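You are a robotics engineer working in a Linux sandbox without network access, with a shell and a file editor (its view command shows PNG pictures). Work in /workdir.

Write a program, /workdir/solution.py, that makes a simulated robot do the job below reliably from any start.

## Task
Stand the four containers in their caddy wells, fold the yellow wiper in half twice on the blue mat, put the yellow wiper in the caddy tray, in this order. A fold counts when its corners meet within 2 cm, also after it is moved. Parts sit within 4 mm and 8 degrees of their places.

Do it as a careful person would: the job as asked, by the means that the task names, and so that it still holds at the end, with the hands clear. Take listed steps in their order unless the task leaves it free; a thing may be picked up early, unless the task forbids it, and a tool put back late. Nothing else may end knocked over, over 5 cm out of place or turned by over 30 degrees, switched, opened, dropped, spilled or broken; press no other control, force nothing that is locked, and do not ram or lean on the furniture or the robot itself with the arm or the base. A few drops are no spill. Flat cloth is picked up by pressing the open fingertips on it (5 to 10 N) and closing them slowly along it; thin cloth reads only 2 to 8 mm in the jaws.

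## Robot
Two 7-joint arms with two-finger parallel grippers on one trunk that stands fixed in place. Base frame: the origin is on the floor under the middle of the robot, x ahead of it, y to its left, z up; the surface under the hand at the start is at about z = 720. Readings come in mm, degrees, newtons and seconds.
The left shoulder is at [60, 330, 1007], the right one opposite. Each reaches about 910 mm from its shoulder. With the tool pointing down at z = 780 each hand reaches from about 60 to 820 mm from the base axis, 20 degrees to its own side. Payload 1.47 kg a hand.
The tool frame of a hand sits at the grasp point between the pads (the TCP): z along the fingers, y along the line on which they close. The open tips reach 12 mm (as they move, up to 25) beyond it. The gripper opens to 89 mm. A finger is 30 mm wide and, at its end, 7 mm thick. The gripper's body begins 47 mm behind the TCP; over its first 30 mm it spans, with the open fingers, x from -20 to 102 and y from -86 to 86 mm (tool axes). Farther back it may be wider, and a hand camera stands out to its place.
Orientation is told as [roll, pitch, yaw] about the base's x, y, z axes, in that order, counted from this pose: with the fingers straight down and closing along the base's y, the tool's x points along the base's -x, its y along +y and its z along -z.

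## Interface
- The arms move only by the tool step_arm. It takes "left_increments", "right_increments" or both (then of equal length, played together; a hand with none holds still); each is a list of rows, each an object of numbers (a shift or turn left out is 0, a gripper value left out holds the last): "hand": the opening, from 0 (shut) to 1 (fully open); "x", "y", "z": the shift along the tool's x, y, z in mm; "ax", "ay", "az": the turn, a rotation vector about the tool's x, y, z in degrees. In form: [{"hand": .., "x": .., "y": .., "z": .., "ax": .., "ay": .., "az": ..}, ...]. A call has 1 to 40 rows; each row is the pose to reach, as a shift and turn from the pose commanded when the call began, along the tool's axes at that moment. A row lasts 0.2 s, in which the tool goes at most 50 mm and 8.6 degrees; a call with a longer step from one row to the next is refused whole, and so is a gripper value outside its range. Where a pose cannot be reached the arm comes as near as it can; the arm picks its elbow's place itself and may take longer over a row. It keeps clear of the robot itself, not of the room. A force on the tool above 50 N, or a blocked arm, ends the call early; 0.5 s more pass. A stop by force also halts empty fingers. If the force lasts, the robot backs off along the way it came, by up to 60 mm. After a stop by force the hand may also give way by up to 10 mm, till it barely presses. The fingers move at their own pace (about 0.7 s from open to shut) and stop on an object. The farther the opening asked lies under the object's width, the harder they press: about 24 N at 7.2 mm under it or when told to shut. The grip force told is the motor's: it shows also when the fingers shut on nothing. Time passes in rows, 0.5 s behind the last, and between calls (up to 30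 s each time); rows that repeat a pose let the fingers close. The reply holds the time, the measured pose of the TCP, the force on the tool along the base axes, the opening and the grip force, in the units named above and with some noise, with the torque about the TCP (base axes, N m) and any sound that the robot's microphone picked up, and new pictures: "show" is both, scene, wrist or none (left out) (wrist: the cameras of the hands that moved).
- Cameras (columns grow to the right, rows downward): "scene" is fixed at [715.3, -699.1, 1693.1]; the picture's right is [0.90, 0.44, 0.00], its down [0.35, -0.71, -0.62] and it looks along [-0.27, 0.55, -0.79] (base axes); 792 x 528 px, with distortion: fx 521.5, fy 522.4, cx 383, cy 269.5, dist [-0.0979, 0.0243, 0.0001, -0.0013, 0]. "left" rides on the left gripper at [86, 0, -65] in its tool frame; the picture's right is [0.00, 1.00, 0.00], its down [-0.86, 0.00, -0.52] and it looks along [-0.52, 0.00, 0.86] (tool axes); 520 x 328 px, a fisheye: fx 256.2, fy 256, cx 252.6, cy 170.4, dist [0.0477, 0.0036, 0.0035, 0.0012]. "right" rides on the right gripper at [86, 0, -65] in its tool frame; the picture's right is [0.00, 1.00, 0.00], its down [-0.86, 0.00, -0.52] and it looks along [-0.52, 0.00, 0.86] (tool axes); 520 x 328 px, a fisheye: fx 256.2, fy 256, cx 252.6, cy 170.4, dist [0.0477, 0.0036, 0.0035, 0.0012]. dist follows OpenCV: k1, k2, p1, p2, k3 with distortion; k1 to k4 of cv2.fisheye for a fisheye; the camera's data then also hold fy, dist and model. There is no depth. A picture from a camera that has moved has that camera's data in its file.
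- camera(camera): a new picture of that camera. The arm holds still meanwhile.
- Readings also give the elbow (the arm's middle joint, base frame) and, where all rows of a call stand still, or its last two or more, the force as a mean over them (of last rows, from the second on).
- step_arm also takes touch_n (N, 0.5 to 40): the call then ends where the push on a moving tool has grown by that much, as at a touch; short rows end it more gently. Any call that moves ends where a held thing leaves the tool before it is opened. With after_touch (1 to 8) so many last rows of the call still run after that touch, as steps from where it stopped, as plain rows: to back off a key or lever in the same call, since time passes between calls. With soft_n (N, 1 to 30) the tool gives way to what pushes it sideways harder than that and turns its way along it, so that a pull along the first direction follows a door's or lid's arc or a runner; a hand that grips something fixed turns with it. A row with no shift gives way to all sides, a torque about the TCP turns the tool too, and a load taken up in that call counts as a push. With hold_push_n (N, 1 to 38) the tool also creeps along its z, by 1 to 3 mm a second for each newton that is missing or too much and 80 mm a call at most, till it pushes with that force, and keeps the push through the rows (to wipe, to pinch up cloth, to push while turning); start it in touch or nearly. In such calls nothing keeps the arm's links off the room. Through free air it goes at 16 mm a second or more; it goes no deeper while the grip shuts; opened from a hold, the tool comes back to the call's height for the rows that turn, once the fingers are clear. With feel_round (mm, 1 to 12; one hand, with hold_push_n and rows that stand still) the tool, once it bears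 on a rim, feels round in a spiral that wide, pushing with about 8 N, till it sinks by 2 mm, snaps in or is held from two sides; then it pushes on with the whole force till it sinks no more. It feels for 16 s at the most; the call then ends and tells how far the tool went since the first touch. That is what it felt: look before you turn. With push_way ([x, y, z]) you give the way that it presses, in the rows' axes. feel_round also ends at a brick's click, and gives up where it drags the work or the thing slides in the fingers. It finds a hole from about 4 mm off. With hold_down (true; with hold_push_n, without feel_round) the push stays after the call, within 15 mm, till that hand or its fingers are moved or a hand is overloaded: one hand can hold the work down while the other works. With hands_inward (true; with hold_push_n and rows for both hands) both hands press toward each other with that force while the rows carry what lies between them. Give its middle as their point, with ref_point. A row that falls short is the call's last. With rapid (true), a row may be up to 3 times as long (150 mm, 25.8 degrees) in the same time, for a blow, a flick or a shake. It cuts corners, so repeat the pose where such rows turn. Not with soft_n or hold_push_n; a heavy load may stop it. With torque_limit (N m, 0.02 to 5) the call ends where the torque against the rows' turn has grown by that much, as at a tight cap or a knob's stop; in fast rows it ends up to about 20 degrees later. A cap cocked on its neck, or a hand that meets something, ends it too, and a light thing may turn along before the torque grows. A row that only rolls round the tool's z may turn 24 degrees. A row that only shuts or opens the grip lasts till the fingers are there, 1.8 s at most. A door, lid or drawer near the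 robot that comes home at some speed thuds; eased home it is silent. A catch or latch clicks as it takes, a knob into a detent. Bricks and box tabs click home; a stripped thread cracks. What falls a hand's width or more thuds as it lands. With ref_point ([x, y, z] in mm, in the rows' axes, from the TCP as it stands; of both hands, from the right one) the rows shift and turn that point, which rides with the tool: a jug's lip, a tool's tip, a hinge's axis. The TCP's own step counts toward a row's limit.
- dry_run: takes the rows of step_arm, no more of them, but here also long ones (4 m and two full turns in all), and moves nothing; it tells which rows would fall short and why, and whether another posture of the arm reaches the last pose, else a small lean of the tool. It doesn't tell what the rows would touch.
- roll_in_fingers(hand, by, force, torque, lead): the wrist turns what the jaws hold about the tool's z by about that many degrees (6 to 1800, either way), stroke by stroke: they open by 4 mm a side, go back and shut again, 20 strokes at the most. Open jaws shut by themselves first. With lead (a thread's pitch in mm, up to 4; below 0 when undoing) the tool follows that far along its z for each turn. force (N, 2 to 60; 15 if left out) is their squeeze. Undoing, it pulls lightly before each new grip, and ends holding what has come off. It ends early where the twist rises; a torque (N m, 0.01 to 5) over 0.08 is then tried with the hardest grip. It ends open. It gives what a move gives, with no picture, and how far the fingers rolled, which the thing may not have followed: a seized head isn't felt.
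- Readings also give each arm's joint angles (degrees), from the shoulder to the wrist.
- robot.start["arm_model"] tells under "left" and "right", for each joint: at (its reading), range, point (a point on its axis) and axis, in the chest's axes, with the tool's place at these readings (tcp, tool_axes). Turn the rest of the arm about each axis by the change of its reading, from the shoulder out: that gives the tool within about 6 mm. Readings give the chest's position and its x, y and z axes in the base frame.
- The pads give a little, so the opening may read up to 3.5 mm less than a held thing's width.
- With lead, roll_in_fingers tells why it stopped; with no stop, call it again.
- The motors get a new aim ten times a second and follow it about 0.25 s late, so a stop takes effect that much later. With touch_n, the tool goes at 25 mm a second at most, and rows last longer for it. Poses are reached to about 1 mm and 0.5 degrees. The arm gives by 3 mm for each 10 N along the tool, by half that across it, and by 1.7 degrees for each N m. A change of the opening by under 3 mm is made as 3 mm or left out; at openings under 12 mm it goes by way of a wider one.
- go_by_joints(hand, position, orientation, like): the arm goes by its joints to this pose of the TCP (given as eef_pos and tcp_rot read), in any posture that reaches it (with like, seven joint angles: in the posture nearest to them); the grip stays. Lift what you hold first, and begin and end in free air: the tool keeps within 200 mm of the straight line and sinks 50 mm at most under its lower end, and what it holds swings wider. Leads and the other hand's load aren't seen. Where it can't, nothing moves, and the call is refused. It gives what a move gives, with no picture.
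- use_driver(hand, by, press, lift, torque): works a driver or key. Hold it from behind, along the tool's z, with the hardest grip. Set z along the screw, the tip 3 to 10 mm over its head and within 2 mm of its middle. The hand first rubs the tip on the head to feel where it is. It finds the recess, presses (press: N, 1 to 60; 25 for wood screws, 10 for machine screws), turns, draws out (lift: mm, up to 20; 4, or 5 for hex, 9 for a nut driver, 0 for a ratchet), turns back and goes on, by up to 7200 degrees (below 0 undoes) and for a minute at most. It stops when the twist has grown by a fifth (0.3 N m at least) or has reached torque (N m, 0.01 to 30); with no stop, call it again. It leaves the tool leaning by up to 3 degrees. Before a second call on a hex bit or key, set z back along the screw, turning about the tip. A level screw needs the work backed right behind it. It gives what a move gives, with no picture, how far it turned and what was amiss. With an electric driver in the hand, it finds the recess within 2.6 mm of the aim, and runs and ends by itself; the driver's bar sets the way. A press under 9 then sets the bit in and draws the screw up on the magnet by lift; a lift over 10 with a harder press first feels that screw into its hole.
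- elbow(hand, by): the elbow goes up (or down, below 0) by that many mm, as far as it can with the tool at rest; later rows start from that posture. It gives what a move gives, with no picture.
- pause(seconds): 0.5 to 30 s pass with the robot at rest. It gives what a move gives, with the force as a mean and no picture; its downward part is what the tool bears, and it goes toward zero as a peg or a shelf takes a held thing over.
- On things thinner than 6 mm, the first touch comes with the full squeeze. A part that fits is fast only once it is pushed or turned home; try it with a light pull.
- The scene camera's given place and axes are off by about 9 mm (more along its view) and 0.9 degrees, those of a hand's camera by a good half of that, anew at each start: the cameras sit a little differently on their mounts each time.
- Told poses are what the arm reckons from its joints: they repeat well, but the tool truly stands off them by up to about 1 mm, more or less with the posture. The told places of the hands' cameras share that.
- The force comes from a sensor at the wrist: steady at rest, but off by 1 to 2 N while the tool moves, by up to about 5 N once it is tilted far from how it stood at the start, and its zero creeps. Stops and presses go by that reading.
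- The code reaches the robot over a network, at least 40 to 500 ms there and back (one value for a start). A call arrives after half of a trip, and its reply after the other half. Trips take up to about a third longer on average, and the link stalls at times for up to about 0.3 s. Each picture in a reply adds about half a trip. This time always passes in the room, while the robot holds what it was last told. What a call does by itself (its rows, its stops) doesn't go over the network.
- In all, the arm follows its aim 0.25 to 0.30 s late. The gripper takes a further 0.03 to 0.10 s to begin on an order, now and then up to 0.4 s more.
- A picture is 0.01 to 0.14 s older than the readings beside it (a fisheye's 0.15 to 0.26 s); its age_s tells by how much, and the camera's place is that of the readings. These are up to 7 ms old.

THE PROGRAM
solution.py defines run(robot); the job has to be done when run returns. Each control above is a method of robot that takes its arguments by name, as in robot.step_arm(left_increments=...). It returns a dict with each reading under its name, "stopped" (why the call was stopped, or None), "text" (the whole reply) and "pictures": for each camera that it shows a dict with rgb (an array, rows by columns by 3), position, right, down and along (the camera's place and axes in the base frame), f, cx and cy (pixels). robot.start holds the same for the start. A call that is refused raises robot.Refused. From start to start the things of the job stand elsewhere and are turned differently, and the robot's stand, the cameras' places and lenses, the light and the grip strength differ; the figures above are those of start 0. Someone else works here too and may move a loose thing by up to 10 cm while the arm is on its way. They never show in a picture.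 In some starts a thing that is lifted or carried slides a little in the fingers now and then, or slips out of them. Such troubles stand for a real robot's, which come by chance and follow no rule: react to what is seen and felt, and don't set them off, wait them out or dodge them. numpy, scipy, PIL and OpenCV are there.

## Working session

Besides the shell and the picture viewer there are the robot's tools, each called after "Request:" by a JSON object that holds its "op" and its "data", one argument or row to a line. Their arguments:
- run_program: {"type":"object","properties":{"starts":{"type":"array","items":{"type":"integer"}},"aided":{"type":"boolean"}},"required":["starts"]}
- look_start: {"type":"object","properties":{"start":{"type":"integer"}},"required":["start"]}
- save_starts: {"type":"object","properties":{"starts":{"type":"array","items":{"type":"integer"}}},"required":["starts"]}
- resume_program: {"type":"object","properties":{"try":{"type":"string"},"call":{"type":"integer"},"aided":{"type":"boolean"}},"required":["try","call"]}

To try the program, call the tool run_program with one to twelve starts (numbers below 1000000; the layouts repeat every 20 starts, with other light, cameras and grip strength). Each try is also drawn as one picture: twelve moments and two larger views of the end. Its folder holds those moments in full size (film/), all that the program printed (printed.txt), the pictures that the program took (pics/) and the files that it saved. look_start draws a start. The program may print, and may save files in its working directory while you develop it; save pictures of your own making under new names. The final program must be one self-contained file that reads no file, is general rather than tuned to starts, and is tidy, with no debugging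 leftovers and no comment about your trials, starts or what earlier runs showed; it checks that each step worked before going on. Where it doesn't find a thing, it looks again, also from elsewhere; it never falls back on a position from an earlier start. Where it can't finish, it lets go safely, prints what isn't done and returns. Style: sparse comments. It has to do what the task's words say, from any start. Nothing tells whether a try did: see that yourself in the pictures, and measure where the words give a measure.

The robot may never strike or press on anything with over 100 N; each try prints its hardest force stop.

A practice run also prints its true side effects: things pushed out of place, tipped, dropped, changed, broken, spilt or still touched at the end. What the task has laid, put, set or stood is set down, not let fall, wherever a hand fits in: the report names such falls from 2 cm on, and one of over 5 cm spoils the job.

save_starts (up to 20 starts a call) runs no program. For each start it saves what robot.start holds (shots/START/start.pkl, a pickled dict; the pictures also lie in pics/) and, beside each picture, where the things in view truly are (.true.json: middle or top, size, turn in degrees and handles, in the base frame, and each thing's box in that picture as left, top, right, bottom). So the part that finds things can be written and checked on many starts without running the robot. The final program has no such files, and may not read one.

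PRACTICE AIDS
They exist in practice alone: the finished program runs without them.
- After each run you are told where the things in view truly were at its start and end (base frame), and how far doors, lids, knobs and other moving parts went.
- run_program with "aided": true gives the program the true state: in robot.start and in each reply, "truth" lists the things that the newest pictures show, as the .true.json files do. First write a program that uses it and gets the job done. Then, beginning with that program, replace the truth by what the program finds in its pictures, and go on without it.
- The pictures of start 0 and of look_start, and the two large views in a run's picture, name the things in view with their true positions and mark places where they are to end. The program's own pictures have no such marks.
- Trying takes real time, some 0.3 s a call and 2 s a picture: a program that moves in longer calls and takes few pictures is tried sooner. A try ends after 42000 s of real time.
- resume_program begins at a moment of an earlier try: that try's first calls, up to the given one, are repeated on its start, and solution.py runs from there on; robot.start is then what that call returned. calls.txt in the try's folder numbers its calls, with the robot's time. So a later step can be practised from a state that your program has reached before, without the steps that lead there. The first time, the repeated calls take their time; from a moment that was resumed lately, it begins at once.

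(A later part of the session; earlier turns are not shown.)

```bash
cd /workdir; ls; wc -l src/*.py; cat mk.sh final.sh; head -60 dev/m2.py
```

```text
__pycache__
dev
final.sh
final_151.py
mk.sh
pics
runs
shots
solution.py
src
src_142
src_146
src_149
src_150
src_151
start0
   290 src/p1_base.py
   471 src/p2_vision.py
   686 src/p3_bench.py
   669 src/p4_cloth.py
  2116 total
#!/bin/sh
cd /workdir; cat src/p*.py dev/dbg.py "$@" > solution.py; python3 -m py_compile solution.py
#!/bin/sh
cd /workdir; cat src/p*.py | grep -v '#D$' | sed 's/ and go_on()//' > solution.py; python3 -m py_compile solution.py && python3 dev/lint.py
SPREAD_ROUNDS, FOLD_TRIES, FOLDS_WANTED, TIME_CAP, VARIANTS = 24, 14, 3, 1350, [6]
_run = run
def run(robot):
    try:
        _run(robot)
    except TimeUp:
        note("RESULT timeup")
    except Exception as t:
        import traceback; note("CRASH", traceback.format_exc()[-900:])
    note("wall", time.time() - _D["t0"])
```

```bash
cd /workdir; sed -n 1,420p src/p4_cloth.py
```

```text
# ---------------------------------------------------------------- the wiper

NARROW_OPENING, PINCH_OPENING, WIDE_OPENING = 38.0, 44.0, 80.0
HANG_HEIGHT, BUNDLE_RADIUS, DIAGONAL = 312.0, 56.0, 325.0
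# Near a corner's tip the fingers gather all the layers that lie there, a narrow pinch farther in only the top one.
TIP_DEPTH, TOP_LAYER_DEPTH = 18.0, 44.0
SPREAD_ROUNDS, WORK_SECONDS = 20, 5400
# What the jaws read on a ridge that is surely one layer, on any clean ridge of one layer, and on one of two layers.
TOP_LAYER, ONE_LAYER, TWO_LAYERS = (1.8, 3.05), (1.7, 3.8), (3.3, 8.6)

# The fingertips of both hands, on a line that runs from the right to the left one. `left` and `right` are the yaws
# counted from that line, so that 0 and 180 have the cameras face each other; `lean` tips the fingers across the line
# and `splay` toward each other.
Pair = namedtuple("Pair", "x y line gap height left right lean splay", defaults=(0.0, 0.0))

# A place to take the wiper: `out` points away from the cloth, `belief` is how likely it is one of its own corners.
Hold = namedtuple("Hold", "tip out depth belief")


def pair_poses(pair):
    poses = {}
    for hand in HANDS:
        out = SIDE[hand] * heading(pair.line)
        upright = over_mat(pair[:2] + pair.gap / 2 * out, pair.height, pair.line + getattr(pair, hand))
        poses[hand] = tilted(upright, pair.lean * heading(pair.line - 90) - pair.splay * out)
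    return poses


def pair_of(left, right):
    middle, across = (fingertips(left) + fingertips(right)) / 2, (fingertips(left) - fingertips(right))[:2]
    line = wrap(bearing(across) - 90) + 90
    return Pair(*middle[:2], line, norm(across), middle[2] - MAT_Z, left.yaw - line, right.yaw - line)


def shifted(pair, ahead, **changes):
    """The pair, moved across its line."""
    x, y = np.array(pair[:2]) + ahead * heading(pair.line - 90)
    return pair._replace(x=x, y=y, **changes)


def splay_for(gap):
    return 0.3 * max(236 - gap, 0)


def hands_apart(poses):
    """Whether two upright hands, each taken as four discs, keep clear of each other and of the other arm."""
    for hand, other in itertools.permutations(HANDS):
        arm = np.linspace(SHOULDER[other][:2], poses[other][:2], 20)
        if norm(arm - poses[hand][:2]).min() < 0.6 * (arm_span(other, poses[other]) - 350):
            return False
    centres, radii = np.array([(0, 0), (-68, 0), (0, 62), (0, -62)]), np.array([60, 44, 30, 30])
    left, right = (pose[:2] + turned(centres, pose.yaw) for pose in poses.values())
    return (norm(left[:, None] - right) > radii[:, None] + radii).all()


class Wiper:
    """Looks at the wiper and handles it with one hand or both."""

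    def __init__(self, bench):
        self.bench, self.arms = bench, bench.arms
        self.spot = bench.heap.mean(0) if len(bench.heap) else np.array([bench.middle, 0.0])
        self.near_edge = bench.middle - MAT_DEPTH / 2
        bench.heap = np.zeros((0, 2))

    @property
    def lane(self):
        """The y at which the open wiper lies clear of the caddy."""
        return max(0.0, self.bench.obstacles()[:, 1].max() + 224)

    def look(self, hands=HANDS):
        """The wiper's outline, from over its middle."""
        elsewhere = [np.array([self.bench.middle - 30, y]) for y in (-250, 300, 30)]
        for attempt in range(7):
            options = [(h, view_pose(self.spot, 400 + 10 * attempt, yaw)) for h in hands for yaw in (180, 150, 210)]
            hand, pose = max(options, key=lambda o: min(reach_margin(*o), 40) - 0.1 * abs(o[1].yaw - 180) - SIDE[o[0]])
            self.make_room([OTHER[hand]], self.spot[1])
            view = self.bench.look_from({hand: within_reach(hand, pose)})[hand]
            try:
                outline = Outline(view, self.spot, self.near_edge, self.bench.ground(self.spot) + 2)
            except Trouble:
                if not elsewhere:
                    raise
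                self.spot = elsewhere.pop()
                continue
            shift, self.spot = norm(outline.middle - self.spot), outline.middle
            show(outline)  #D
            if shift < 90 and (outline.shown(outline.points, 3).all() or attempt > 2):
                return outline
        raise Trouble("the wiper cannot be seen whole")

    def make_room(self, hands, y):
        """Take these hands well to their own sides of y."""
        aside = {h: self.arms.pose(h)._replace(x=400, y=y + 350 * SIDE[h], z=980, pitch=0, roll=0) for h in hands
                 if SIDE[h] * (self.arms.pose(h).y - y) < 330}
        self.arms.rise(aside, TRAVEL_Z)
        if aside:
            self.arms.move({h: p._replace(yaw=azimuth(h, p) + 180 + np.clip(wrist_turn(h, p), -110, 110))
                            for h, p in aside.items()}, speed=240)

    def held(self, hand):
        return 0.7 < self.arms.width(hand) < 16

    def can_touch(self, hand, pose, opening=PINCH_OPENING):
        bench = self.bench
        return (reachable(hand, pose, 8, 150) and pose.x > self.near_edge + 8
                and bench.clearance([pose], opening, bench.obstacles())[0] > 4)

    def can_take(self, pair):
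        return all(self.can_touch(h, pose) for h, pose in pair_poses(pair).items())

    def reach_down(self, poses, opening, travel=TRAVEL_Z):
        """Bring the fingertips to poses just over the wiper, from above."""
        arms = self.arms
        over = {h: p._replace(z=travel) for h, p in poses.items()}
        if len(poses) == 2:
            pair = pair_of(*over.values())
            over = pair_poses(pair._replace(gap=max(pair.gap, 250)))
        arms.rise(poses, travel)
        arms.raise_elbows()
        arms.go({h: within_reach(h, p) for h, p in over.items()}, opening=opening, speed=240)
        arms.raise_elbows()
        arms.go({h: p._replace(z=p.z + 45) for h, p in poses.items()})
        arms.go(poses, speed=90)

    def press(self, hands, push):
        """Close the fingers slowly, pressing them down with this force."""
        arms, options = self.arms, {"hold_push_n": push} if push else {}
        for _ in range(3):
            start = max(arms.width(h) for h in hands)
            ramp = np.r_[[start] * 4, np.arange(start - 7, 13, -7), 0]
            if not arms.send({h: [{"hand": min(float(w) / JAW_SPAN, 1.0)} for w in ramp] for h in hands}, **options):
                break
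        if min(arms.read(h, "gripper_force") for h in hands) < 12:
            arms.grip(hands, 0)
        note("  press", {h: (arms.width(h), float(arms.pose(h).z)) for h in hands})  #D

    def pinch(self, poses, opening=PINCH_OPENING, push=8):
        self.reach_down(poses, opening)
        self.press(poses, push)
        if not all(self.held(h) for h in poses):
            raise Trouble("the fingers gathered no cloth")

    def reads(self, hands, widths):
        return all(widths[0] < self.arms.width(h) < widths[1] for h in hands)

    def unpinch(self, hands, opening=PINCH_OPENING):
        """Open the fingers while pressing them down, which draws the ridge flat again."""
        ramp = np.r_[np.arange(14, opening, 7), opening + 5, opening + 5] / JAW_SPAN
        self.arms.send({h: [{"hand": min(float(w), 1.0)} for w in ramp] for h in hands}, hold_push_n=7)
        for z in (765, 790):
            self.arms.rise(hands, z)

    def draw(self, hand, poses, speed=80.0):
        """Move one hand through these poses, holding the wiper."""
        for pose in poses:
            self.arms.go({hand: within_reach(hand, pose)}, speed=speed)
            if not self.held(hand):
                raise Trouble("the wiper slipped out")

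    def pair(self):
        return pair_of(*(self.arms.pose(h) for h in HANDS))

    def sweep(self, pairs, speed=110.0, hands=HANDS):
        """Move the hands through these places, holding the wiper."""
        tracks = {h: [] for h in hands}
        for a, b in zip(np.array(pairs), np.array(pairs[1:])):
            way = Pair(*(b - a))
            turn = max(abs(way.line + way.left), abs(way.line + way.right), abs(way.line)) + norm(way[-2:])
            steps = int(np.ceil(max(norm([way.x, way.y, way.gap, way.height]) / (0.2 * speed), turn / 6, 1)))
            for share in np.linspace(0, 1, steps + 1)[1:]:
                for hand in hands:
                    tracks[hand].append(within_reach(hand, pair_poses(Pair(*(a + (b - a) * share)))[hand]))
        self.spot = np.array(pairs[-1][:2])
        if self.arms.play(tracks) or not all(self.held(h) for h in hands):
            raise Trouble("the wiper slipped out")
        if any(norm(self.arms.read(h, "eef_pos") - tracks[h][-1][:3]) > 14 for h in hands):
            raise Trouble("the hands fell short")

    def over_the_edge(self, hang, low):
        """The way down in front of the bench and back over its edge, which wipes out hems and pleats."""
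        back = hang._replace(x=self.near_edge - 45, line=90, lean=-22)
        return [back, back._replace(height=low), shifted(back, 150, height=min(low, 70))]

    def release(self, hands, opening=22.0):
        self.arms.grip(hands, opening)
        self.arms.rise(hands, TRAVEL_Z)

    def let_go(self):
        """Draw whatever is still held down onto the mat and open the hands."""
        arms = self.arms
        holding = [h for h in HANDS if self.held(h) and arms.pose(h).z > 790]
        free = [h for h in HANDS if h not in holding]
        if free:
            self.release(free, PINCH_OPENING)
        if holding:
            poses = {h: arms.pose(h) for h in holding}
            middle = np.mean([fingertips(p) for p in poses.values()], 0)
            shift = np.array([min(self.bench.middle, 560), self.lane + 60]) - middle[:2]
            shift = shift * min(1, (middle[2] - MAT_Z) / max(norm(shift), 1))
            self.make_room(free, middle[1] + shift[1] / 2)
            arms.move({h: within_reach(h, Pose(*(p[:2] + shift), 765, *p[3:])) for h, p in poses.items()}, speed=110)
            self.spot = middle[:2] + shift / 2
            self.release(holding, PINCH_OPENING)
        arms.park(HANDS)


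class Spreading:
    """Lays the wiper out hand over hand.

    Hung from one corner and any other place and then drawn onto the mat, it trails a neighbouring corner.
    The hand at the first corner keeps its hold while the other one takes that second corner.
    """

    def __init__(self, wiper):
        self.wiper, self.arms, self.bench = wiper, wiper.arms, wiper.bench
        self.chance = np.random.default_rng(0)
        self.holding = {}
        self.passes = self.span = 0
        self.crumpled, self.flapped = True, False

    @staticmethod
    def holds(outline, depth):
        """The tips of the outline, and places along it that are no corner."""
        points = outline.points
        found = [Hold(c.tip, bearing(-c.legs.sum(0)), depth if c.quality > 0.5 else TIP_DEPTH,
                      c.quality + 0.4 * (c.tip[0] < points[:, 0].min() + 25)) for c in outline.corners()]
        normals = bearing((np.roll(points, -20, 0) - np.roll(points, 20, 0)).T) - 90
        return found + [Hold(p, out, 24, 0.0) for p, out in zip(points[::30], normals[::30])
                        if outline.at(outline.depth, [p - 24 * heading(out)])[0] > 17]

    def grips(self, hand, hold):
        """The poses in which this hand can take a hold, with its camera over the cloth."""
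        spot = hold.tip - hold.depth * heading(hold.out)
        poses = (wound(hand, over_mat(spot, 8, hold.out + turn)) for turn in (0, 20, -20, 40, -40))
        return (pose for pose in poses if self.wiper.can_touch(hand, pose) and self.has_room(hand, pose))

    def has_room(self, hand, pose):
        if not self.holding:
            return True
        held = self.arms.pose(OTHER[hand])
        span = np.subtract(pose[:2], held[:2])
        return norm(span) > 145 and SIDE[hand] * span[1] > 0 and hands_apart({hand: pose, OTHER[hand]: held})

    def first_holds(self, outline, known):
        """Hands and holds: those known to be good, then the sides of a crumpled wiper or the tips of any other."""
        def worth(hold):
            return (-np.sign(hold.belief) if self.crumpled else min(hold.belief, 0.9)) + 0.1 * self.chance.normal()

        holds = sorted(self.holds(outline, TOP_LAYER_DEPTH), key=worth, reverse=True)
        return [(hand, hold) for hold in known + holds for hand in HANDS]

    def next_holds(self, outline, anchor):
        """The free hand and its holds, first the one that is most likely the corner next to the held one."""
        held = self.arms.pose(anchor)[:2]

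        def worth(hold):
            distance = norm(hold.tip - held)
            doubt = max(distance - 340, 0) / 80 + max(250 - distance, 0) / 300
            return hold.belief - doubt + 0.04 * self.chance.normal()

        holds = self.holds(outline, TOP_LAYER_DEPTH if self.span > DIAGONAL else TIP_DEPTH)
        return [(OTHER[anchor], hold) for hold in sorted(holds, key=worth, reverse=True)]

    def gather(self, hand, hold):
        """Pinch a single layer: wider if the fingers get too little, narrower and farther in if too much."""
        wiper, arms, pose = self.wiper, self.arms, next(self.grips(hand, hold))
        depth, opening = hold.depth, PINCH_OPENING if hold.depth < TOP_LAYER_DEPTH else NARROW_OPENING
        for attempt in range(4):
            spot = Pose(*(hold.tip - depth * heading(hold.out)), *pose[2:])
            if not attempt:
                wiper.reach_down({hand: spot}, opening, 840 if self.holding else TRAVEL_Z)
            elif wiper.can_touch(hand, spot) and self.has_room(hand, spot):
                arms.move({hand: arms.pose(hand)._replace(z=spot.z)})
                wiper.unpinch([hand])
                arms.go({hand: spot._replace(z=785)}, opening=opening)
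                arms.go({hand: spot}, speed=90)
            else:
                break
            wiper.press([hand], 7)
            arms.move({hand: spot._replace(z=spot.z + 22)}, speed=60)
            note("  lifted", depth, arms.width(hand), opening)  #D
            if wiper.reads([hand], TOP_LAYER) or self.crumpled and wiper.held(hand):
                break
            if arms.width(hand) < np.mean(TOP_LAYER):
                depth, opening = depth + 3, opening + 6
            else:
                depth, opening = max(depth + 11, TOP_LAYER_DEPTH), min(opening - 2, NARROW_OPENING)
        if not wiper.held(hand):
            raise Trouble("the fingers gathered no cloth")
        return wiper.reads([hand], TOP_LAYER)

    def take(self, options):
        """Take the first of these holds that is within reach."""
        hand, hold = next(((h, hold) for h, hold in options if any(self.grips(h, hold))), (None, None))
        if hand is None:
            raise Trouble("the wiper cannot be taken where it lies")
        note("  HOLD", hand, hold.tip, hold.out, float(hold.belief), "depth", hold.depth, "true", nearest_true(hold.tip))  #D
        if not self.holding:
            self.arms.park([OTHER[hand]])
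        belief = (hold.belief + 0.1) * (1 if self.gather(hand, hold) else 0.25)
        self.holding = {hand: belief, **{h: 0.3 * earlier for h, earlier in self.holding.items()}}
        self.crumpled = False

    def stretch(self, pair):
        """Draw the hands apart till the cloth between them is taut."""
        def pull():
            return (self.arms.read("right", "force") - self.arms.read("left", "force"))[:2] @ heading(pair.line) / 2
        slack = pull()
        while pull() - slack < 0.9 and pair.gap < 385:
            wider = pair._replace(gap=pair.gap + (6 if 245 < pair.gap < 285 else 10))
            self.wiper.sweep([pair, wider], 60)
            pair = wider
        note("  stretch", pair.gap, pull(), slack)  #D
        return pair._replace(gap=pair.gap - 7)

    def hang(self):
        """Lift the wiper so that it hangs free, and taut where both hands hold it."""
        wiper = self.wiper
        hang = Pair(wiper.near_edge / 2 + 280, wiper.lane + 80, 90, 260, HANG_HEIGHT, 0, 180)
        newest = next(iter(self.holding))
        if len(self.holding) == 1:
            self.arms.park([OTHER[newest]])
            wiper.draw(newest, [self.arms.pose(newest)._replace(z=MAT_Z + 400), pair_poses(hang)[newest]], 150)
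            return hang
        take = wiper.pair()
        gap, inward = take.gap - 15, getattr(hang, newest)
        high = take._replace(x=np.clip(take.x, 400, 560), height=190, gap=gap, splay=splay_for(gap))
        if self.flapped:
            hang = hang._replace(left=185, right=0)
        yaw = np.clip(getattr(take, newest), inward - 40, inward + 40)
        hang = hang._replace(gap=gap, splay=high.splay, **{newest: yaw})
        wiper.sweep([take, take._replace(height=50, splay=high.splay), high, hang], 130)
        return self.stretch(hang)

    def lay(self, hang, anchor):
        """Draw the hanging wiper over the bench's edge onto the mat."""
        wiper = self.wiper
        right = wiper.lane + (55 if anchor == "right" else max(140 - hang.gap, -85))
        start = hang._replace(y=right + hang.gap / 2, splay=splay_for(hang.gap))
        end = start._replace(x=min(wiper.near_edge + 325, 725 - np.clip(hang.gap - 280, 0, 70)), height=20)
        if "right" not in self.holding:
            start, end = start._replace(y=start.y - 270), end._replace(y=end.y - 40)
        self.arms.raise_elbows(self.holding)
        wiper.sweep([hang, *wiper.over_the_edge(start, 120), end], hands=self.holding)
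        wiper.spot = np.array(shifted(end, -135)[:2])
        return end

    def put_down(self, hand, end):
        """Let go of a hold, brushing it outward so that it comes to lie flat."""
        self.arms.grip([hand], 11 + self.arms.width(hand))
        clear = pair_poses(shifted(end, 24, gap=end.gap + 48, height=12))[hand]
        self.arms.move({hand: within_reach(hand, clear)}, speed=40)
        self.wiper.release([hand], 34)
        del self.holding[hand]

    def draw_aside(self, anchor):
        """Swing the trailing end toward the free hand, and leave the cloth slack.

        An edge that was held at both ends lies folded over as a flap; turning the held corner inward undoes that fold.
        """
        side, tip = SIDE[anchor], fingertips(self.arms.pose(anchor))[:2]
        way, yaw = np.clip(self.wiper.lane + 350 - tip[1], 40, 170), 180 + side * (60 if self.flapped else -125)
        out, slack = (over_mat(tip + [x, side * y], 20, yaw) for x, y in ((-15, way), (-27, way - 17)))
        self.wiper.draw(anchor, [out, tilted(slack, (0, -22 * (anchor == "left")))])

    def look_beside(self, anchor):
        wiper, hand = self.wiper, OTHER[anchor]
        spot = np.array([max(wiper.near_edge + 160, 420), self.arms.pose(anchor).y - 240 * SIDE[anchor]])
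        self.arms.raise_elbows()
        view = self.bench.look_from({hand: within_reach(hand, view_pose(spot, 400, 180))})[hand]
        outline = Outline(view, spot, wiper.near_edge)
        show(outline)  #D
        return outline

    @staticmethod
    def crossing(outline, length):
        """The pair at both sides of the wiper, this far from its near edge; None unless that edge lies whole."""
        tips = sorted((c.tip for c in outline.corners() if c.quality > 0.4), key=lambda tip: tip[0])[:2]
        if len(tips) < 2 or abs(norm(tips[0] - tips[1]) - CLOTH + 3) > 10:
            return None
        ends = []
        for tip, way in zip(sorted(tips, key=lambda tip: -tip[1]), (-1, 1)):
            side = np.roll(outline.points, -norm(outline.points - tip).argmin(), 0)[::way]
            ends.append(side[np.argmax(norm(side - tip) > length - 1)])
        left, right = ends
        return Pair(*(left + right) / 2, bearing(left - right), norm(left - right) - 28, 8, 180, 180)

    def midline(self, outline):
        """The pair at both ends of the middle line, if the wiper lies flat to well beyond it."""
        take, beyond = (self.crossing(outline, length) for length in (CLOTH / 2, 205))
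        if take: note("  midline?", self.crossing(outline, 1).gap + 28, take.gap + 28, beyond.gap + 28, np.array(take))  #D
        flat = take and all(CLOTH - short < pair.gap + 28 < CLOTH + 4 for pair, short in ((take, 18), (beyond, 23)))
        return take if flat and self.wiper.can_take(take) else None

    def hemline(self, outline):
        take = self.crossing(outline, CLOTH / 8)
        wide = take and take.gap > 235 and outline.mask.sum() > 0.6 * CLOTH ** 2
        return take if wide and self.wiper.can_take(take) else None

    def turn_over(self, take):
        """Lift the wiper along its near edge, so that it hangs without pleats, and lay it out from there."""
        wiper = self.wiper
        wiper.pinch(pair_poses(take))
        self.holding = dict.fromkeys(HANDS, 1.0)
        hang = take._replace(x=take.x + 40, line=90, gap=CLOTH - 30, height=275)
        wiper.sweep([wiper.pair(), take._replace(gap=hang.gap, height=50), hang])
        peek("turn hang")  #D
        self.lay(hang, "left")
        self.holding = {}
        wiper.release(HANDS, 34)

    def hand_over(self):
        """Lay the wiper out from the new hold, and keep only the better hold unless a whole edge has come to lie."""
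        hang, anchor = self.hang(), max(self.holding, key=self.holding.get)
        peek("hang")  #D
        end, self.span, self.flapped = self.lay(hang, anchor), hang.gap, False
        if len(self.holding) == 2:
            self.put_down(OTHER[anchor], end)
```

```bash
cd /workdir; sed -n 420,670p src/p4_cloth.py
```

```text
            self.put_down(OTHER[anchor], end)
            if 185 < end.gap < 300:
                outline = self.look_beside(anchor)
                self.flapped = end.gap < 255 and outline.depth.max() > 85
                note("  FLAP", self.flapped, outline.depth.max(), bool(self.hemline(outline)))  #D
                if self.hemline(outline):
                    self.put_down(anchor, end)
        if self.holding:
            self.draw_aside(anchor)

    def round(self, known):
        """Take a new hold and lay the wiper out again, unless it is ready to be folded."""
        if self.holding:
            self.passes += 1
            if self.passes > 6:
                raise Trouble("a pleat does not come out")
            anchor, = self.holding
            outline = self.look_beside(anchor)
            note("  BULK", outline.depth.max())  #D
            if outline.depth.max() > BUNDLE_RADIUS:
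                self.take(self.next_holds(outline, anchor))
            elif self.passes > 1 and self.wiper.reads([anchor], TOP_LAYER):
                # What is rolled up between two hands unrolls when it hangs from one.
                self.passes = 0
            else:
                raise Trouble("the wiper lies in a bundle")
        else:
            outline, self.passes = self.wiper.look(), 0
            if take := self.midline(outline):
                return take
            if take := self.hemline(outline):
                return self.turn_over(take)
            self.take(self.first_holds(outline, known))
        return self.hand_over()

    def run(self, known):
        """Spread the wiper, from a known hold if there is one; gives the pair that takes it for the first fold."""
        self.holding = {}
        for count in range(SPREAD_ROUNDS):
            note("ROUND", count, "t", self.arms.state["t"], self.holding); time_up(self.arms.state["t"] + (0 if count else 150))  #D
            try:
                if take := self.round([] if count else known):
                    return take
            except SETBACKS as trouble:
                note("TROUBLE", str(trouble), self.arms.state["t"]); dump(self.arms)  #D
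                print(f"Taking the wiper anew, since {trouble}.")
                self.holding = {}
                self.wiper.let_go()
        raise Trouble("the wiper does not lie flat")


class Folding:
    """Folds the wiper in half by lifting it at both ends of the fold line and laying the halves down together."""

    def __init__(self, wiper):
        self.wiper, self.arms = wiper, wiper.arms

    def gather(self, take, opening, push, widths):
        """Pinch the fold line, and again if a ridge has jammed in the fingers or lacks a layer."""
        wiper = self.wiper
        wiper.pinch(pair_poses(take), opening, push)
        for change in (-4, 2):
            if not wiper.reads(HANDS, widths):
                wiper.unpinch(HANDS, opening)
                wiper.pinch(pair_poses(take), opening + change, push)

    def first(self, take):
        """Leaves a strip that points away from the robot, with the fold on its right."""
        wiper = self.wiper
        self.gather(take, PINCH_OPENING, 8, ONE_LAYER)
        hang = take._replace(height=158, gap=CLOTH - 30)
        wiper.sweep([wiper.pair(), hang], 80)
        peek("fold hang")  #D
        radius, pivot = 228, max(wiper.lane - 20, wiper.near_edge - 320)
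        high, low, _ = wiper.over_the_edge(hang._replace(y=pivot + radius), 55)
        arc = [Pair(*((low.x, pivot) + radius * heading(line)), line, *low[3:]) for line in np.linspace(90, 12, 14)]
        end = shifted(arc[-1], 50, height=12, lean=-25)
        wiper.sweep([hang, high, low], 120)
        wiper.sweep([*arc, end], 90)
        wiper.release(HANDS)
        wiper.spot = np.array(shifted(end, -62)[:2])

    def strip_middle(self):
        """The pair at both ends of the line across the strip's middle."""
        outline = self.wiper.look()
        middle, turn, size = outline.rectangle()
        flaw = np.abs((np.abs(turned(outline.points - middle, -turn)) - size / 2).max(1)).max()
        spans("strip flaw %.1f" % flaw, turn, None, False)  #D
        if np.any(np.abs(size - [CLOTH, CLOTH / 2 - 2]) > 8) or flaw > 8:
            raise Trouble("the first fold is uneven")
        return Pair(*(middle - 2 * heading(turn + 90)), turn + 90, 114, 3, 180, 0, splay=1)

    def second(self):
        """Leaves a packet with the new fold on its far side. A wide pinch takes both layers alike."""
        wiper, take = self.wiper, self.strip_middle()
        variant()  #D
        self.gather(take, WIDE_OPENING, 6, TWO_LAYERS)
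        wiper.bench.look("left"); spans("pinched v%d" % _D["n"], take.line - 90, take[:2], False)  #D
        hang = take._replace(height=150, splay=4)
        high, low, _ = wiper.over_the_edge(hang._replace(y=wiper.lane + 40), 55)
        laid = [shifted(low, ahead, height=13, lean=-30) for ahead in (130, 260)]
        wiper.sweep([take, hang, high, low, shifted(low, 70), *laid], 80)
        wiper.release(HANDS)
        wiper.spot = np.array(shifted(laid[-1], -50)[:2])


class Packet:
    """The twice folded wiper. Its diagonal runs from the closed corner to the tip, where the four loose ones lie."""

    def __init__(self, wiper):
        self.wiper, self.arms, self.bench = wiper, wiper.arms, wiper.bench
        self.diagonal = 135.0
        self.outline = self.tip = self.stagger = None

    def is_square(self):
        self.outline = outline = self.wiper.look()
        _, turn, size = outline.rectangle()
        self.diagonal += wrap(turn + 45 - self.diagonal, 90)
        self.tip = outline.tips(self.diagonal).mean(0)
        inside = self.tip - 30 * heading(self.diagonal)
        width = sum(np.median(outline.extent(inside, self.diagonal + way, [-6, 0, 6])) for way in (-45, 135))
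        self.stagger = max(width - CLOTH / 2 + 4, 0)
        note("  PACKET size", size, "stagger", self.stagger, "heel", norm(np.subtract(*outline.tips(self.diagonal + 90))), "diagonal", self.diagonal, "true", stack3(self))  #D
        return np.all(np.abs(size - CLOTH / 2) < 14)

    def at_tip(self, depth, height):
        return over_mat(self.tip - depth * heading(self.diagonal), height, self.diagonal)

    def measure(self, hand):
        """How far the corners are fanned out, seen from above, and how far one stands up, seen from low down."""
        bench, out, ground = self.bench, heading(self.diagonal), self.bench.ground(self.tip) + 1
        self.wiper.make_room([OTHER[hand]], self.tip[1])
        poses = (view_pose(self.tip - 22 * out, 175, self.diagonal),
                 view_pose(self.tip - 165 * out, 80, self.diagonal, -25))
        above, low = (bench.look_from({hand: within_reach(hand, pose)}, rise=False)[hand] for pose in poses)
        self.arms.rise([hand], 800)
        top = Outline(above, self.tip, self.wiper.near_edge, ground)
        side = Outline(low, self.tip, self.wiper.near_edge, ground, palest=0.14)
        tips = top.tips(self.diagonal)
        self.tip = tips.mean(0)
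        seen = side.extent(low.origin[:2], self.diagonal, np.arange(-24, 25, 2)).max(initial=1)
        curl = (1 - ((tips - low.origin[:2]) @ out).max() / seen) * (low.origin[2] - ground)
        spread = norm(tips[0] - tips[1])
        fan = max(spread, self.stagger, spread / 2 + top.setback(self.tip, self.diagonal))
        note("  MEASURE v%d fan" % _D["n"], spread, "curl", curl, "back", top.setback(self.tip, self.diagonal), "true", stack3(self))  #D
        return fan if top.is_plain(self.tip, self.diagonal) else np.inf, abs(curl)

    def smooth(self):
        """Stroke corners that stand up down toward the tip."""
        for depth, height, speed in ((36, 50, 200), (36, 11, 90), (8, 8, 40)):
            self.arms.go({"left": self.at_tip(depth, height)._replace(yaw=self.diagonal + 90)}, speed=speed, opening=0)
        self.arms.send({"left": [{"z": 0.0}] * 8}, hold_push_n=1.8)
        self.arms.rise(["left"], 800)

    def tidy(self):
        """Bring the four corners together; tells whether they meet."""
        fan, curl = self.measure("left")
        for limit in (9, 12):
            if curl > limit and fan < 16:
                self.smooth()
                fan, curl = self.measure("left")
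        apart = np.hypot(fan, curl)
        print(f"On the mat, the corners lie {apart:.0f} mm apart.")
        return apart < 20

    def store(self):
        """Draw the wiper by its closed corner low over the rim into the tray; tells whether it lies there folded."""
        wiper, bench = self.wiper, self.bench
        spot = self.outline.tips(self.diagonal + 180).mean(0) + 13 * heading(self.diagonal)
        wiper.make_room(["left"], spot[1])
        bench.look_at_caddy()
        wiper.pinch({"right": over_mat(spot, 6, self.diagonal)}, 70, 4)
        wiper.draw("right", [over_mat(spot, 30, self.diagonal)], 50)
        for goal in bench.caddy[:2] + turned([(-45, 190), (-40, -20), (-10, -58), (36, -72)], bench.caddy[2]):
            way, track = bearing(spot - goal), []
            spots = np.linspace(spot, goal, int(norm(goal - spot) / 14) + 2)
            for spot in spots[1:]:
                self.diagonal += np.degrees(norm(spots[1] - spots[0]) / 125) * np.sin(np.radians(way - self.diagonal))
                track.append(within_reach("right", tilted(over_mat(spot, 36, self.diagonal), (12, 0)), 180))
            wiper.spot = spot + 85 * heading(self.diagonal)
            if self.arms.play({"right": track}) or not wiper.held("right"):
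                raise Trouble("the wiper slipped out")
        wiper.draw("right", [track[-1]._replace(z=track[-1].z - 24)], 40)
        wiper.release(["right"], 40)
        if not (self.is_square() and bench.in_tray(self.outline.points, -4).all()):
            return False
        apart = np.hypot(*self.measure("right"))
        print(f"In the tray, the corners lie {apart:.0f} mm apart.")
        return apart < 17.5


def fold_and_store(bench):
    """Tells whether the wiper lies folded in the tray; a fold that has not come out is shaken open and made again."""
    wiper = Wiper(bench)
    spreading, folding, loose = Spreading(wiper), Folding(wiper), []
    while bench.arms.state["t"] < WORK_SECONDS:
        try:
            take = spreading.run(loose)
            note("FLAT", wiper.arms.state["t"])  #D
            folding.first(take)
            folding.second()
            packet = Packet(wiper)
            if packet.is_square() and packet.tidy() and packet.is_square() and packet.store() and go_on():
                return True
            note("REDO", wiper.arms.state["t"])  #D
            print("Folding again, since the corners do not meet.")
            loose = [Hold(packet.tip + 66 * heading(packet.diagonal - 135), packet.diagonal, 50, 0.0)]
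        except SETBACKS as trouble:
            note("TROUBLE", str(trouble), wiper.arms.state["t"]); dump(wiper.arms)  #D
            print(f"Trying again, since {trouble}.")
            loose = []
            wiper.let_go()
    return False


# ---------------------------------------------------------------- the job

def do_job(bench, to_do):
    """Work off the steps in their order, striking each from the list once it is seen to be done."""
    for shift in (0, 70, -40, 130):
        try:
            bench.survey(shift)
            break
        except SETBACKS as trouble:
            print(f"Looking again, since {trouble}.")
    else:
        raise Trouble("the mat and the caddy were not found")
    containers = Containers(bench)
    containers.run()
    save_bench(bench); note("CLOTH", len(bench.seated), bench.arms.state["t"], bench.middle, bench.caddy)  #D
    for container in bench.seated:
        del to_do[container]
    if len(bench.seated) == len(CONTAINERS) and fold_and_store(bench):
        del to_do["wiper"]
        containers.confirm()
        to_do.update({c: f"the {c.name} has left its well" for c in CONTAINERS if c not in bench.seated})


def run(robot):
    bench = Bench(robot)
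    to_do = {c: f"the {c.name} does not stand in its well" for c in CONTAINERS}
    to_do["wiper"] = "the wiper does not lie folded in the tray"
    try:
        do_job(bench, to_do)
    except (*SETBACKS, robot.Refused) as trouble:
        print(f"Giving up, since {trouble}.")
        Containers(bench).empty_hands()
    bench.arms.park(HANDS)
    note("RESULT", not to_do, bench.arms.state["t"])  #D
    print("Not done: " + "; ".join(to_do.values()) + "." if to_do else "Done.")
```

```bash
cd /workdir; cat src/p1_base.py
```

```text
"""Stand four containers in their wells, fold the wiper twice and put it in the tray.

Lengths are in mm, angles in degrees, all in the base frame.
"""
import itertools
from collections import namedtuple
from contextlib import suppress

import cv2
import numpy as np
from scipy import ndimage
from scipy.optimize import least_squares, minimize
from scipy.spatial.transform import Rotation

HANDS = ("left", "right")
SIDE = {"left": 1, "right": -1}
OTHER = {"left": "right", "right": "left"}
SHOULDER = {"left": np.array([60.0, 330.0, 1007.0]), "right": np.array([60.0, -330.0, 1007.0])}
ARM_SPAN, WRIST_BACK, WRIST_SIDE = 649.0, 247.0, 76.0
CAMERA_MOUNT = np.array([86.0, 0.0, -65.0])
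JAW_SPAN, FINGERTIP = 89.0, 24.0
MAT_Z, MAT_DEPTH = 720.0, 410.0
VIEW_PITCH = 19.0

# A tool pose: yaw 0 has the camera on the robot's side, pitch tips the fingers toward the camera, roll sideways.
Pose = namedtuple("Pose", "x y z yaw pitch roll", defaults=(0.0, 0.0))


class Trouble(Exception):
    """A step did not work and may be tried again."""


# A picture that shows too little leaves a fit without data, which ends in a ValueError.
SETBACKS = (Trouble, ValueError)


def heading(angle):
    return np.array([np.cos(np.radians(angle)), np.sin(np.radians(angle))])


def bearing(v):
    return np.degrees(np.arctan2(v[1], v[0]))


def wrap(angle, period=360.0):
    return (angle + period / 2) % period - period / 2


def norm(v):
    return np.linalg.norm(v, axis=-1)


def unit(v):
    return v / max(norm(v), 1e-9)


def lift(xy, z):
    xy = np.asarray(xy, float)
    return np.concatenate([xy, np.broadcast_to(z, xy.shape[:-1])[..., None]], -1)


def tool_axes(yaw, pitch=0.0, roll=0.0):
    return Rotation.from_euler("xyz", [roll, pitch, yaw], degrees=True).as_matrix() @ np.diag([-1.0, 1.0, -1.0])


def turn_of(step):
    """At most how far the tool turns in a step from one pose to another."""
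    return np.hypot(np.abs(step[..., 3]) + np.abs(step[..., 5]), step[..., 4])


def azimuth(hand, xy):
    return bearing(np.asarray(xy[:2]) - SHOULDER[hand][:2])


def wrist_turn(hand, pose):
    """Turn of the last joint from its middle, which has the camera pointing away from the shoulder."""
    return wrap(pose.yaw - azimuth(hand, pose) - 180)


def wound(hand, pose):
    """The pose, its yaw counted the way round that keeps the wrist off its stops."""
    return pose._replace(yaw=azimuth(hand, pose) + 180 + wrist_turn(hand, pose))


def wrist(pose):
    return pose[:3] - WRIST_BACK * tool_axes(*pose[3:])[:, 2]


def arm_span(hand, pose):
    """The distance from the shoulder to the wrist."""
    along, q = tool_axes(*pose[3:])[:, 2], wrist(pose) - SHOULDER[hand]
    return np.hypot(q @ along, norm(q - (q @ along) * along) - WRIST_SIDE)


def reach_margin(hand, pose):
    return min(ARM_SPAN - arm_span(hand, pose), arm_span(hand, pose) - 170)


def reachable(hand, pose, margin=12.0, turn=155.0):
    return reach_margin(hand, pose) > margin and abs(wrist_turn(hand, pose)) < turn


def fingertips(pose):
    return pose[:3] + FINGERTIP * tool_axes(*pose[3:])[:, 2]


def tilted(pose, tilt):
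    """The pose, tilted about the fingertips so that they point this way (degrees along x and y)."""
    axes = Rotation.from_rotvec([tilt[1], -tilt[0], 0], degrees=True).as_matrix() @ tool_axes(*pose[3:])
    roll, pitch, yaw = Rotation.from_matrix(axes * [-1, 1, -1]).as_euler("xyz", degrees=True)
    return Pose(*(fingertips(pose) - FINGERTIP * axes[:, 2]), pose.yaw + wrap(yaw - pose.yaw), pitch, roll)


def over_mat(xy, height, yaw):
    """The upright pose that has the fingertips this high over the mat."""
    return Pose(xy[0], xy[1], MAT_Z + FINGERTIP + height, yaw)


def within_reach(hand, pose, least_span=205.0):
    """The pose, tilted as far as the arm needs to reach it."""
    for tilt in np.arange(0, 36, 1.0) * np.sign(arm_span(hand, pose) - ARM_SPAN / 2):
        found = tilted(pose, tilt * heading(azimuth(hand, pose)))
        if least_span < arm_span(hand, found) < ARM_SPAN - 15:
            break
    return found


def view_pose(xy, height, yaw, pitch=VIEW_PITCH):
    """The pose that puts the hand's camera this high over a point of the mat."""
    return Pose(*(lift(xy, MAT_Z + height) - tool_axes(yaw, pitch) @ CAMERA_MOUNT), yaw, pitch)


class View:
    """A fisheye picture with its camera; `mount` corrects the camera's told place and axes, `gain` its colour cast."""

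    def __init__(self, picture, mount, gain):
        self.picture = picture
        self.rgb = (np.asarray(picture["rgb"]) * gain).astype(np.float32)
        self.tones = cv2.GaussianBlur(np.log(self.rgb + 15), (0, 0), 0.8)
        self.remount(mount)

    def remount(self, mount):
        told = np.array([self.picture[k] for k in ("right", "down", "along")], float).T
        self.origin = np.array(self.picture["position"], float) + told @ mount[:3]
        self.axes = told @ Rotation.from_rotvec(mount[3:], degrees=True).as_matrix()

    def _radius(self, t):
        k, s = self.picture["dist"], t * t
        return t * (1 + s * (k[0] + s * (k[1] + s * (k[2] + s * k[3]))))

    def project(self, points):
        c, q = self.picture, (np.asarray(points, float) - self.origin) @ self.axes
        r = np.maximum(np.hypot(q[..., 0], q[..., 1]), 1e-9)
        scale = self._radius(np.arctan2(r, q[..., 2])) / r
        return q[..., :2] * scale[..., None] * [c["f"], c["fy"]] + [c["cx"], c["cy"]]

    def rays(self, pixels):
        c = self.picture
        q = (np.asarray(pixels, float) - [c["cx"], c["cy"]]) / [c["f"], c["fy"]]
        r = np.maximum(norm(q), 1e-9)
        grid = np.linspace(0, 1.5, 600)
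        t = np.interp(r, self._radius(grid), grid)
        return lift(q * (np.sin(t) / r)[..., None], np.cos(t)) @ self.axes.T

    def on_plane(self, pixels, z):
        d = self.rays(pixels)
        return self.origin[:2] + d[..., :2] * ((z - self.origin[2]) / np.minimum(d[..., 2], -1e-3))[..., None]

    def sees(self, points, border):
        uv = self.project(points)
        return np.all((uv > border) & (uv < np.array(self.rgb.shape[1::-1]) - border), -1)

    def sample(self, image, points):
        """The image's values at these points of the room, zero outside the picture."""
        uv = self.project(points)
        count = uv.size // 2
        padded = np.zeros((-(-count // 512) * 512, 2), np.float32)
        padded[:count] = uv.reshape(-1, 2)
        out = cv2.remap(image, padded.reshape(-1, 512, 2), None, cv2.INTER_LINEAR)
        return out.reshape((-1,) + image.shape[2:])[:count].reshape(uv.shape[:-1] + image.shape[2:])


class Arms:
    """Straight moves in the base frame, for one hand or both."""

    def __init__(self, robot):
        self.robot = robot
        self.state = robot.start

    def read(self, hand, name):
        return np.array(self.state[f"{hand}_{name}"], float)

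    def frame(self, hand):
        roll, pitch, yaw = self.read(hand, "tcp_rot")
        return self.read(hand, "eef_pos"), tool_axes(yaw, pitch, roll)

    def pose(self, hand):
        """The measured pose, its yaw counted the way that the wrist is wound."""
        position, (roll, pitch, yaw) = self.read(hand, "eef_pos"), self.read(hand, "tcp_rot")
        wound = azimuth(hand, position) + 180 + SIDE[hand] * self.read(hand, "joint angles")[6]
        return Pose(*position, wound + wrap(yaw - wound), pitch, roll)

    def width(self, hand):
        return float(self.read(hand, "grip_width"))

    def rows(self, hand, poses, opening=None):
        position, axes = self.frame(hand)
        rows = []
        for pose in poses:
            shift = axes.T @ (np.array(pose[:3]) - position)
            turn = Rotation.from_matrix(axes.T @ tool_axes(*pose[3:])).as_rotvec(degrees=True)
            rows.append(dict(zip(("x", "y", "z", "ax", "ay", "az"), map(float, [*shift, *turn]))))
            if opening is not None:
                rows[-1]["hand"] = float(np.clip(opening / JAW_SPAN, 0, 1))
        return rows

    def send(self, rows, **options):
        try:
            self.state = self.robot.step_arm(**{f"{h}_increments": r for h, r in rows.items()}, **options)
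        except self.robot.Refused as refusal:
            raise Trouble(f"a move was refused ({refusal})") from refusal
        short(self)  #D
        return self.state["stopped"]

    def play(self, tracks, opening=None, **options):
        """Pass through these poses, one a row, with rows put in where a step is too long."""
        paths = np.array([[self.pose(h), *track] for h, track in tracks.items()])
        paths[..., 3] = np.unwrap(paths[..., 3], period=360)
        steps = np.diff(paths, axis=1)
        parts = 1 + np.maximum(norm(steps[..., :3]) / 49.5, turn_of(steps) / 8.4).max(0).astype(int)
        paths = paths[:, :1] + np.cumsum(np.repeat(steps / parts[:, None], parts, 1), 1)
        for first in range(0, paths.shape[1], 40):
            rows = {h: self.rows(h, path[first:first + 40], opening) for h, path in zip(tracks, paths)}
            if stopped := self.send(rows, **options):
                return stopped
        return None

    def move(self, goals, speed=200.0, opening=None, rest=0, **options):
        """Go straight to the goals."""
        legs, steps = {}, 1
        for hand, goal in goals.items():
            legs[hand] = start, end = np.array([self.pose(hand), wound(hand, goal)])
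            steps = max(steps, norm(end[:3] - start[:3]) / (0.2 * speed), turn_of(end - start) / 8)
        shares = np.r_[np.linspace(0, 1, int(np.ceil(steps)) + 1)[1:], np.ones(rest)]
        return self.play({h: [Pose(*(a + (b - a) * s)) for s in shares] for h, (a, b) in legs.items()},
                         opening, **options)

    def go(self, goals, **options):
        stopped = self.move(goals, **options)
        short = [h for h, goal in goals.items() if norm(self.read(h, "eef_pos") - goal[:3]) > 8]
        if stopped or short:
            raise Trouble(f"a move ended early ({stopped or 'out of reach'})")

    def rise(self, hands, z, **options):
        low = {h: self.pose(h)._replace(z=z) for h in hands if self.pose(h).z < z - 2}
        low = {h: pose if reach_margin(h, pose) > 8 else within_reach(h, pose) for h, pose in low.items()}
        if low:
            self.move(low, **options)

    def grip(self, hands, opening):
        return self.send({h: [{"hand": float(np.clip(opening / JAW_SPAN, 0, 1))}] for h in hands})

    def feel_down(self, hand, z, force=4.0, speed=12.0):
        """Lower the hand to z or to a touch; tells whether it touched."""
        return bool(self.move({hand: self.pose(hand)._replace(z=z)}, speed=speed, touch_n=force))

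    def raise_elbows(self, hands=HANDS):
        """Straight moves let the elbows sink sideways, where they meet the trunk or the other arm."""
        for hand in hands:
            aside = (self.read(hand, "elbow") - SHOULDER[hand])[:2] @ heading(azimuth(hand, self.pose(hand)) + 90)
            if abs(aside) > 60:
                before = np.r_[self.pose(hand), self.state["t"]]  #D
                with suppress(self.robot.Refused):
                    self.state = self.robot.elbow(hand=hand, by=250)
                note("  elbow", hand, round(aside), round((self.read(hand, "elbow") - SHOULDER[hand])[:2] @ heading(azimuth(hand, self.pose(hand)) + 90)), np.r_[self.pose(hand), self.state["t"]] - before)  #D

    def park(self, hands):
        """Bring the hands to their own sides, with the elbows up."""
        homes = {h: Pose(380.0, 550.0 if h == "left" else -480.0, 1020.0, 180.0) for h in hands}
        away = [h for h in hands if norm(self.read(h, "eef_pos") - homes[h][:3]) > 10]
        self.rise(away, 930.0)
        if away:
            self.move({h: homes[h] for h in away}, speed=240)
        for hand in away:
            like = [-SIDE[hand] * azimuth(hand, homes[hand]), -20, 0, 125, 0, 75, 0]
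            twisted = np.abs(self.read(hand, "joint angles") - like)
            if twisted[2] > 35 or twisted.max() > 70 or norm(self.read(hand, "eef_pos") - homes[hand][:3]) > 10:
                with suppress(self.robot.Refused):
                    self.state = self.robot.go_by_joints(hand=hand, position=list(homes[hand][:3]),
                                                         orientation=[0, 0, 180], like=[float(a) for a in like])
```

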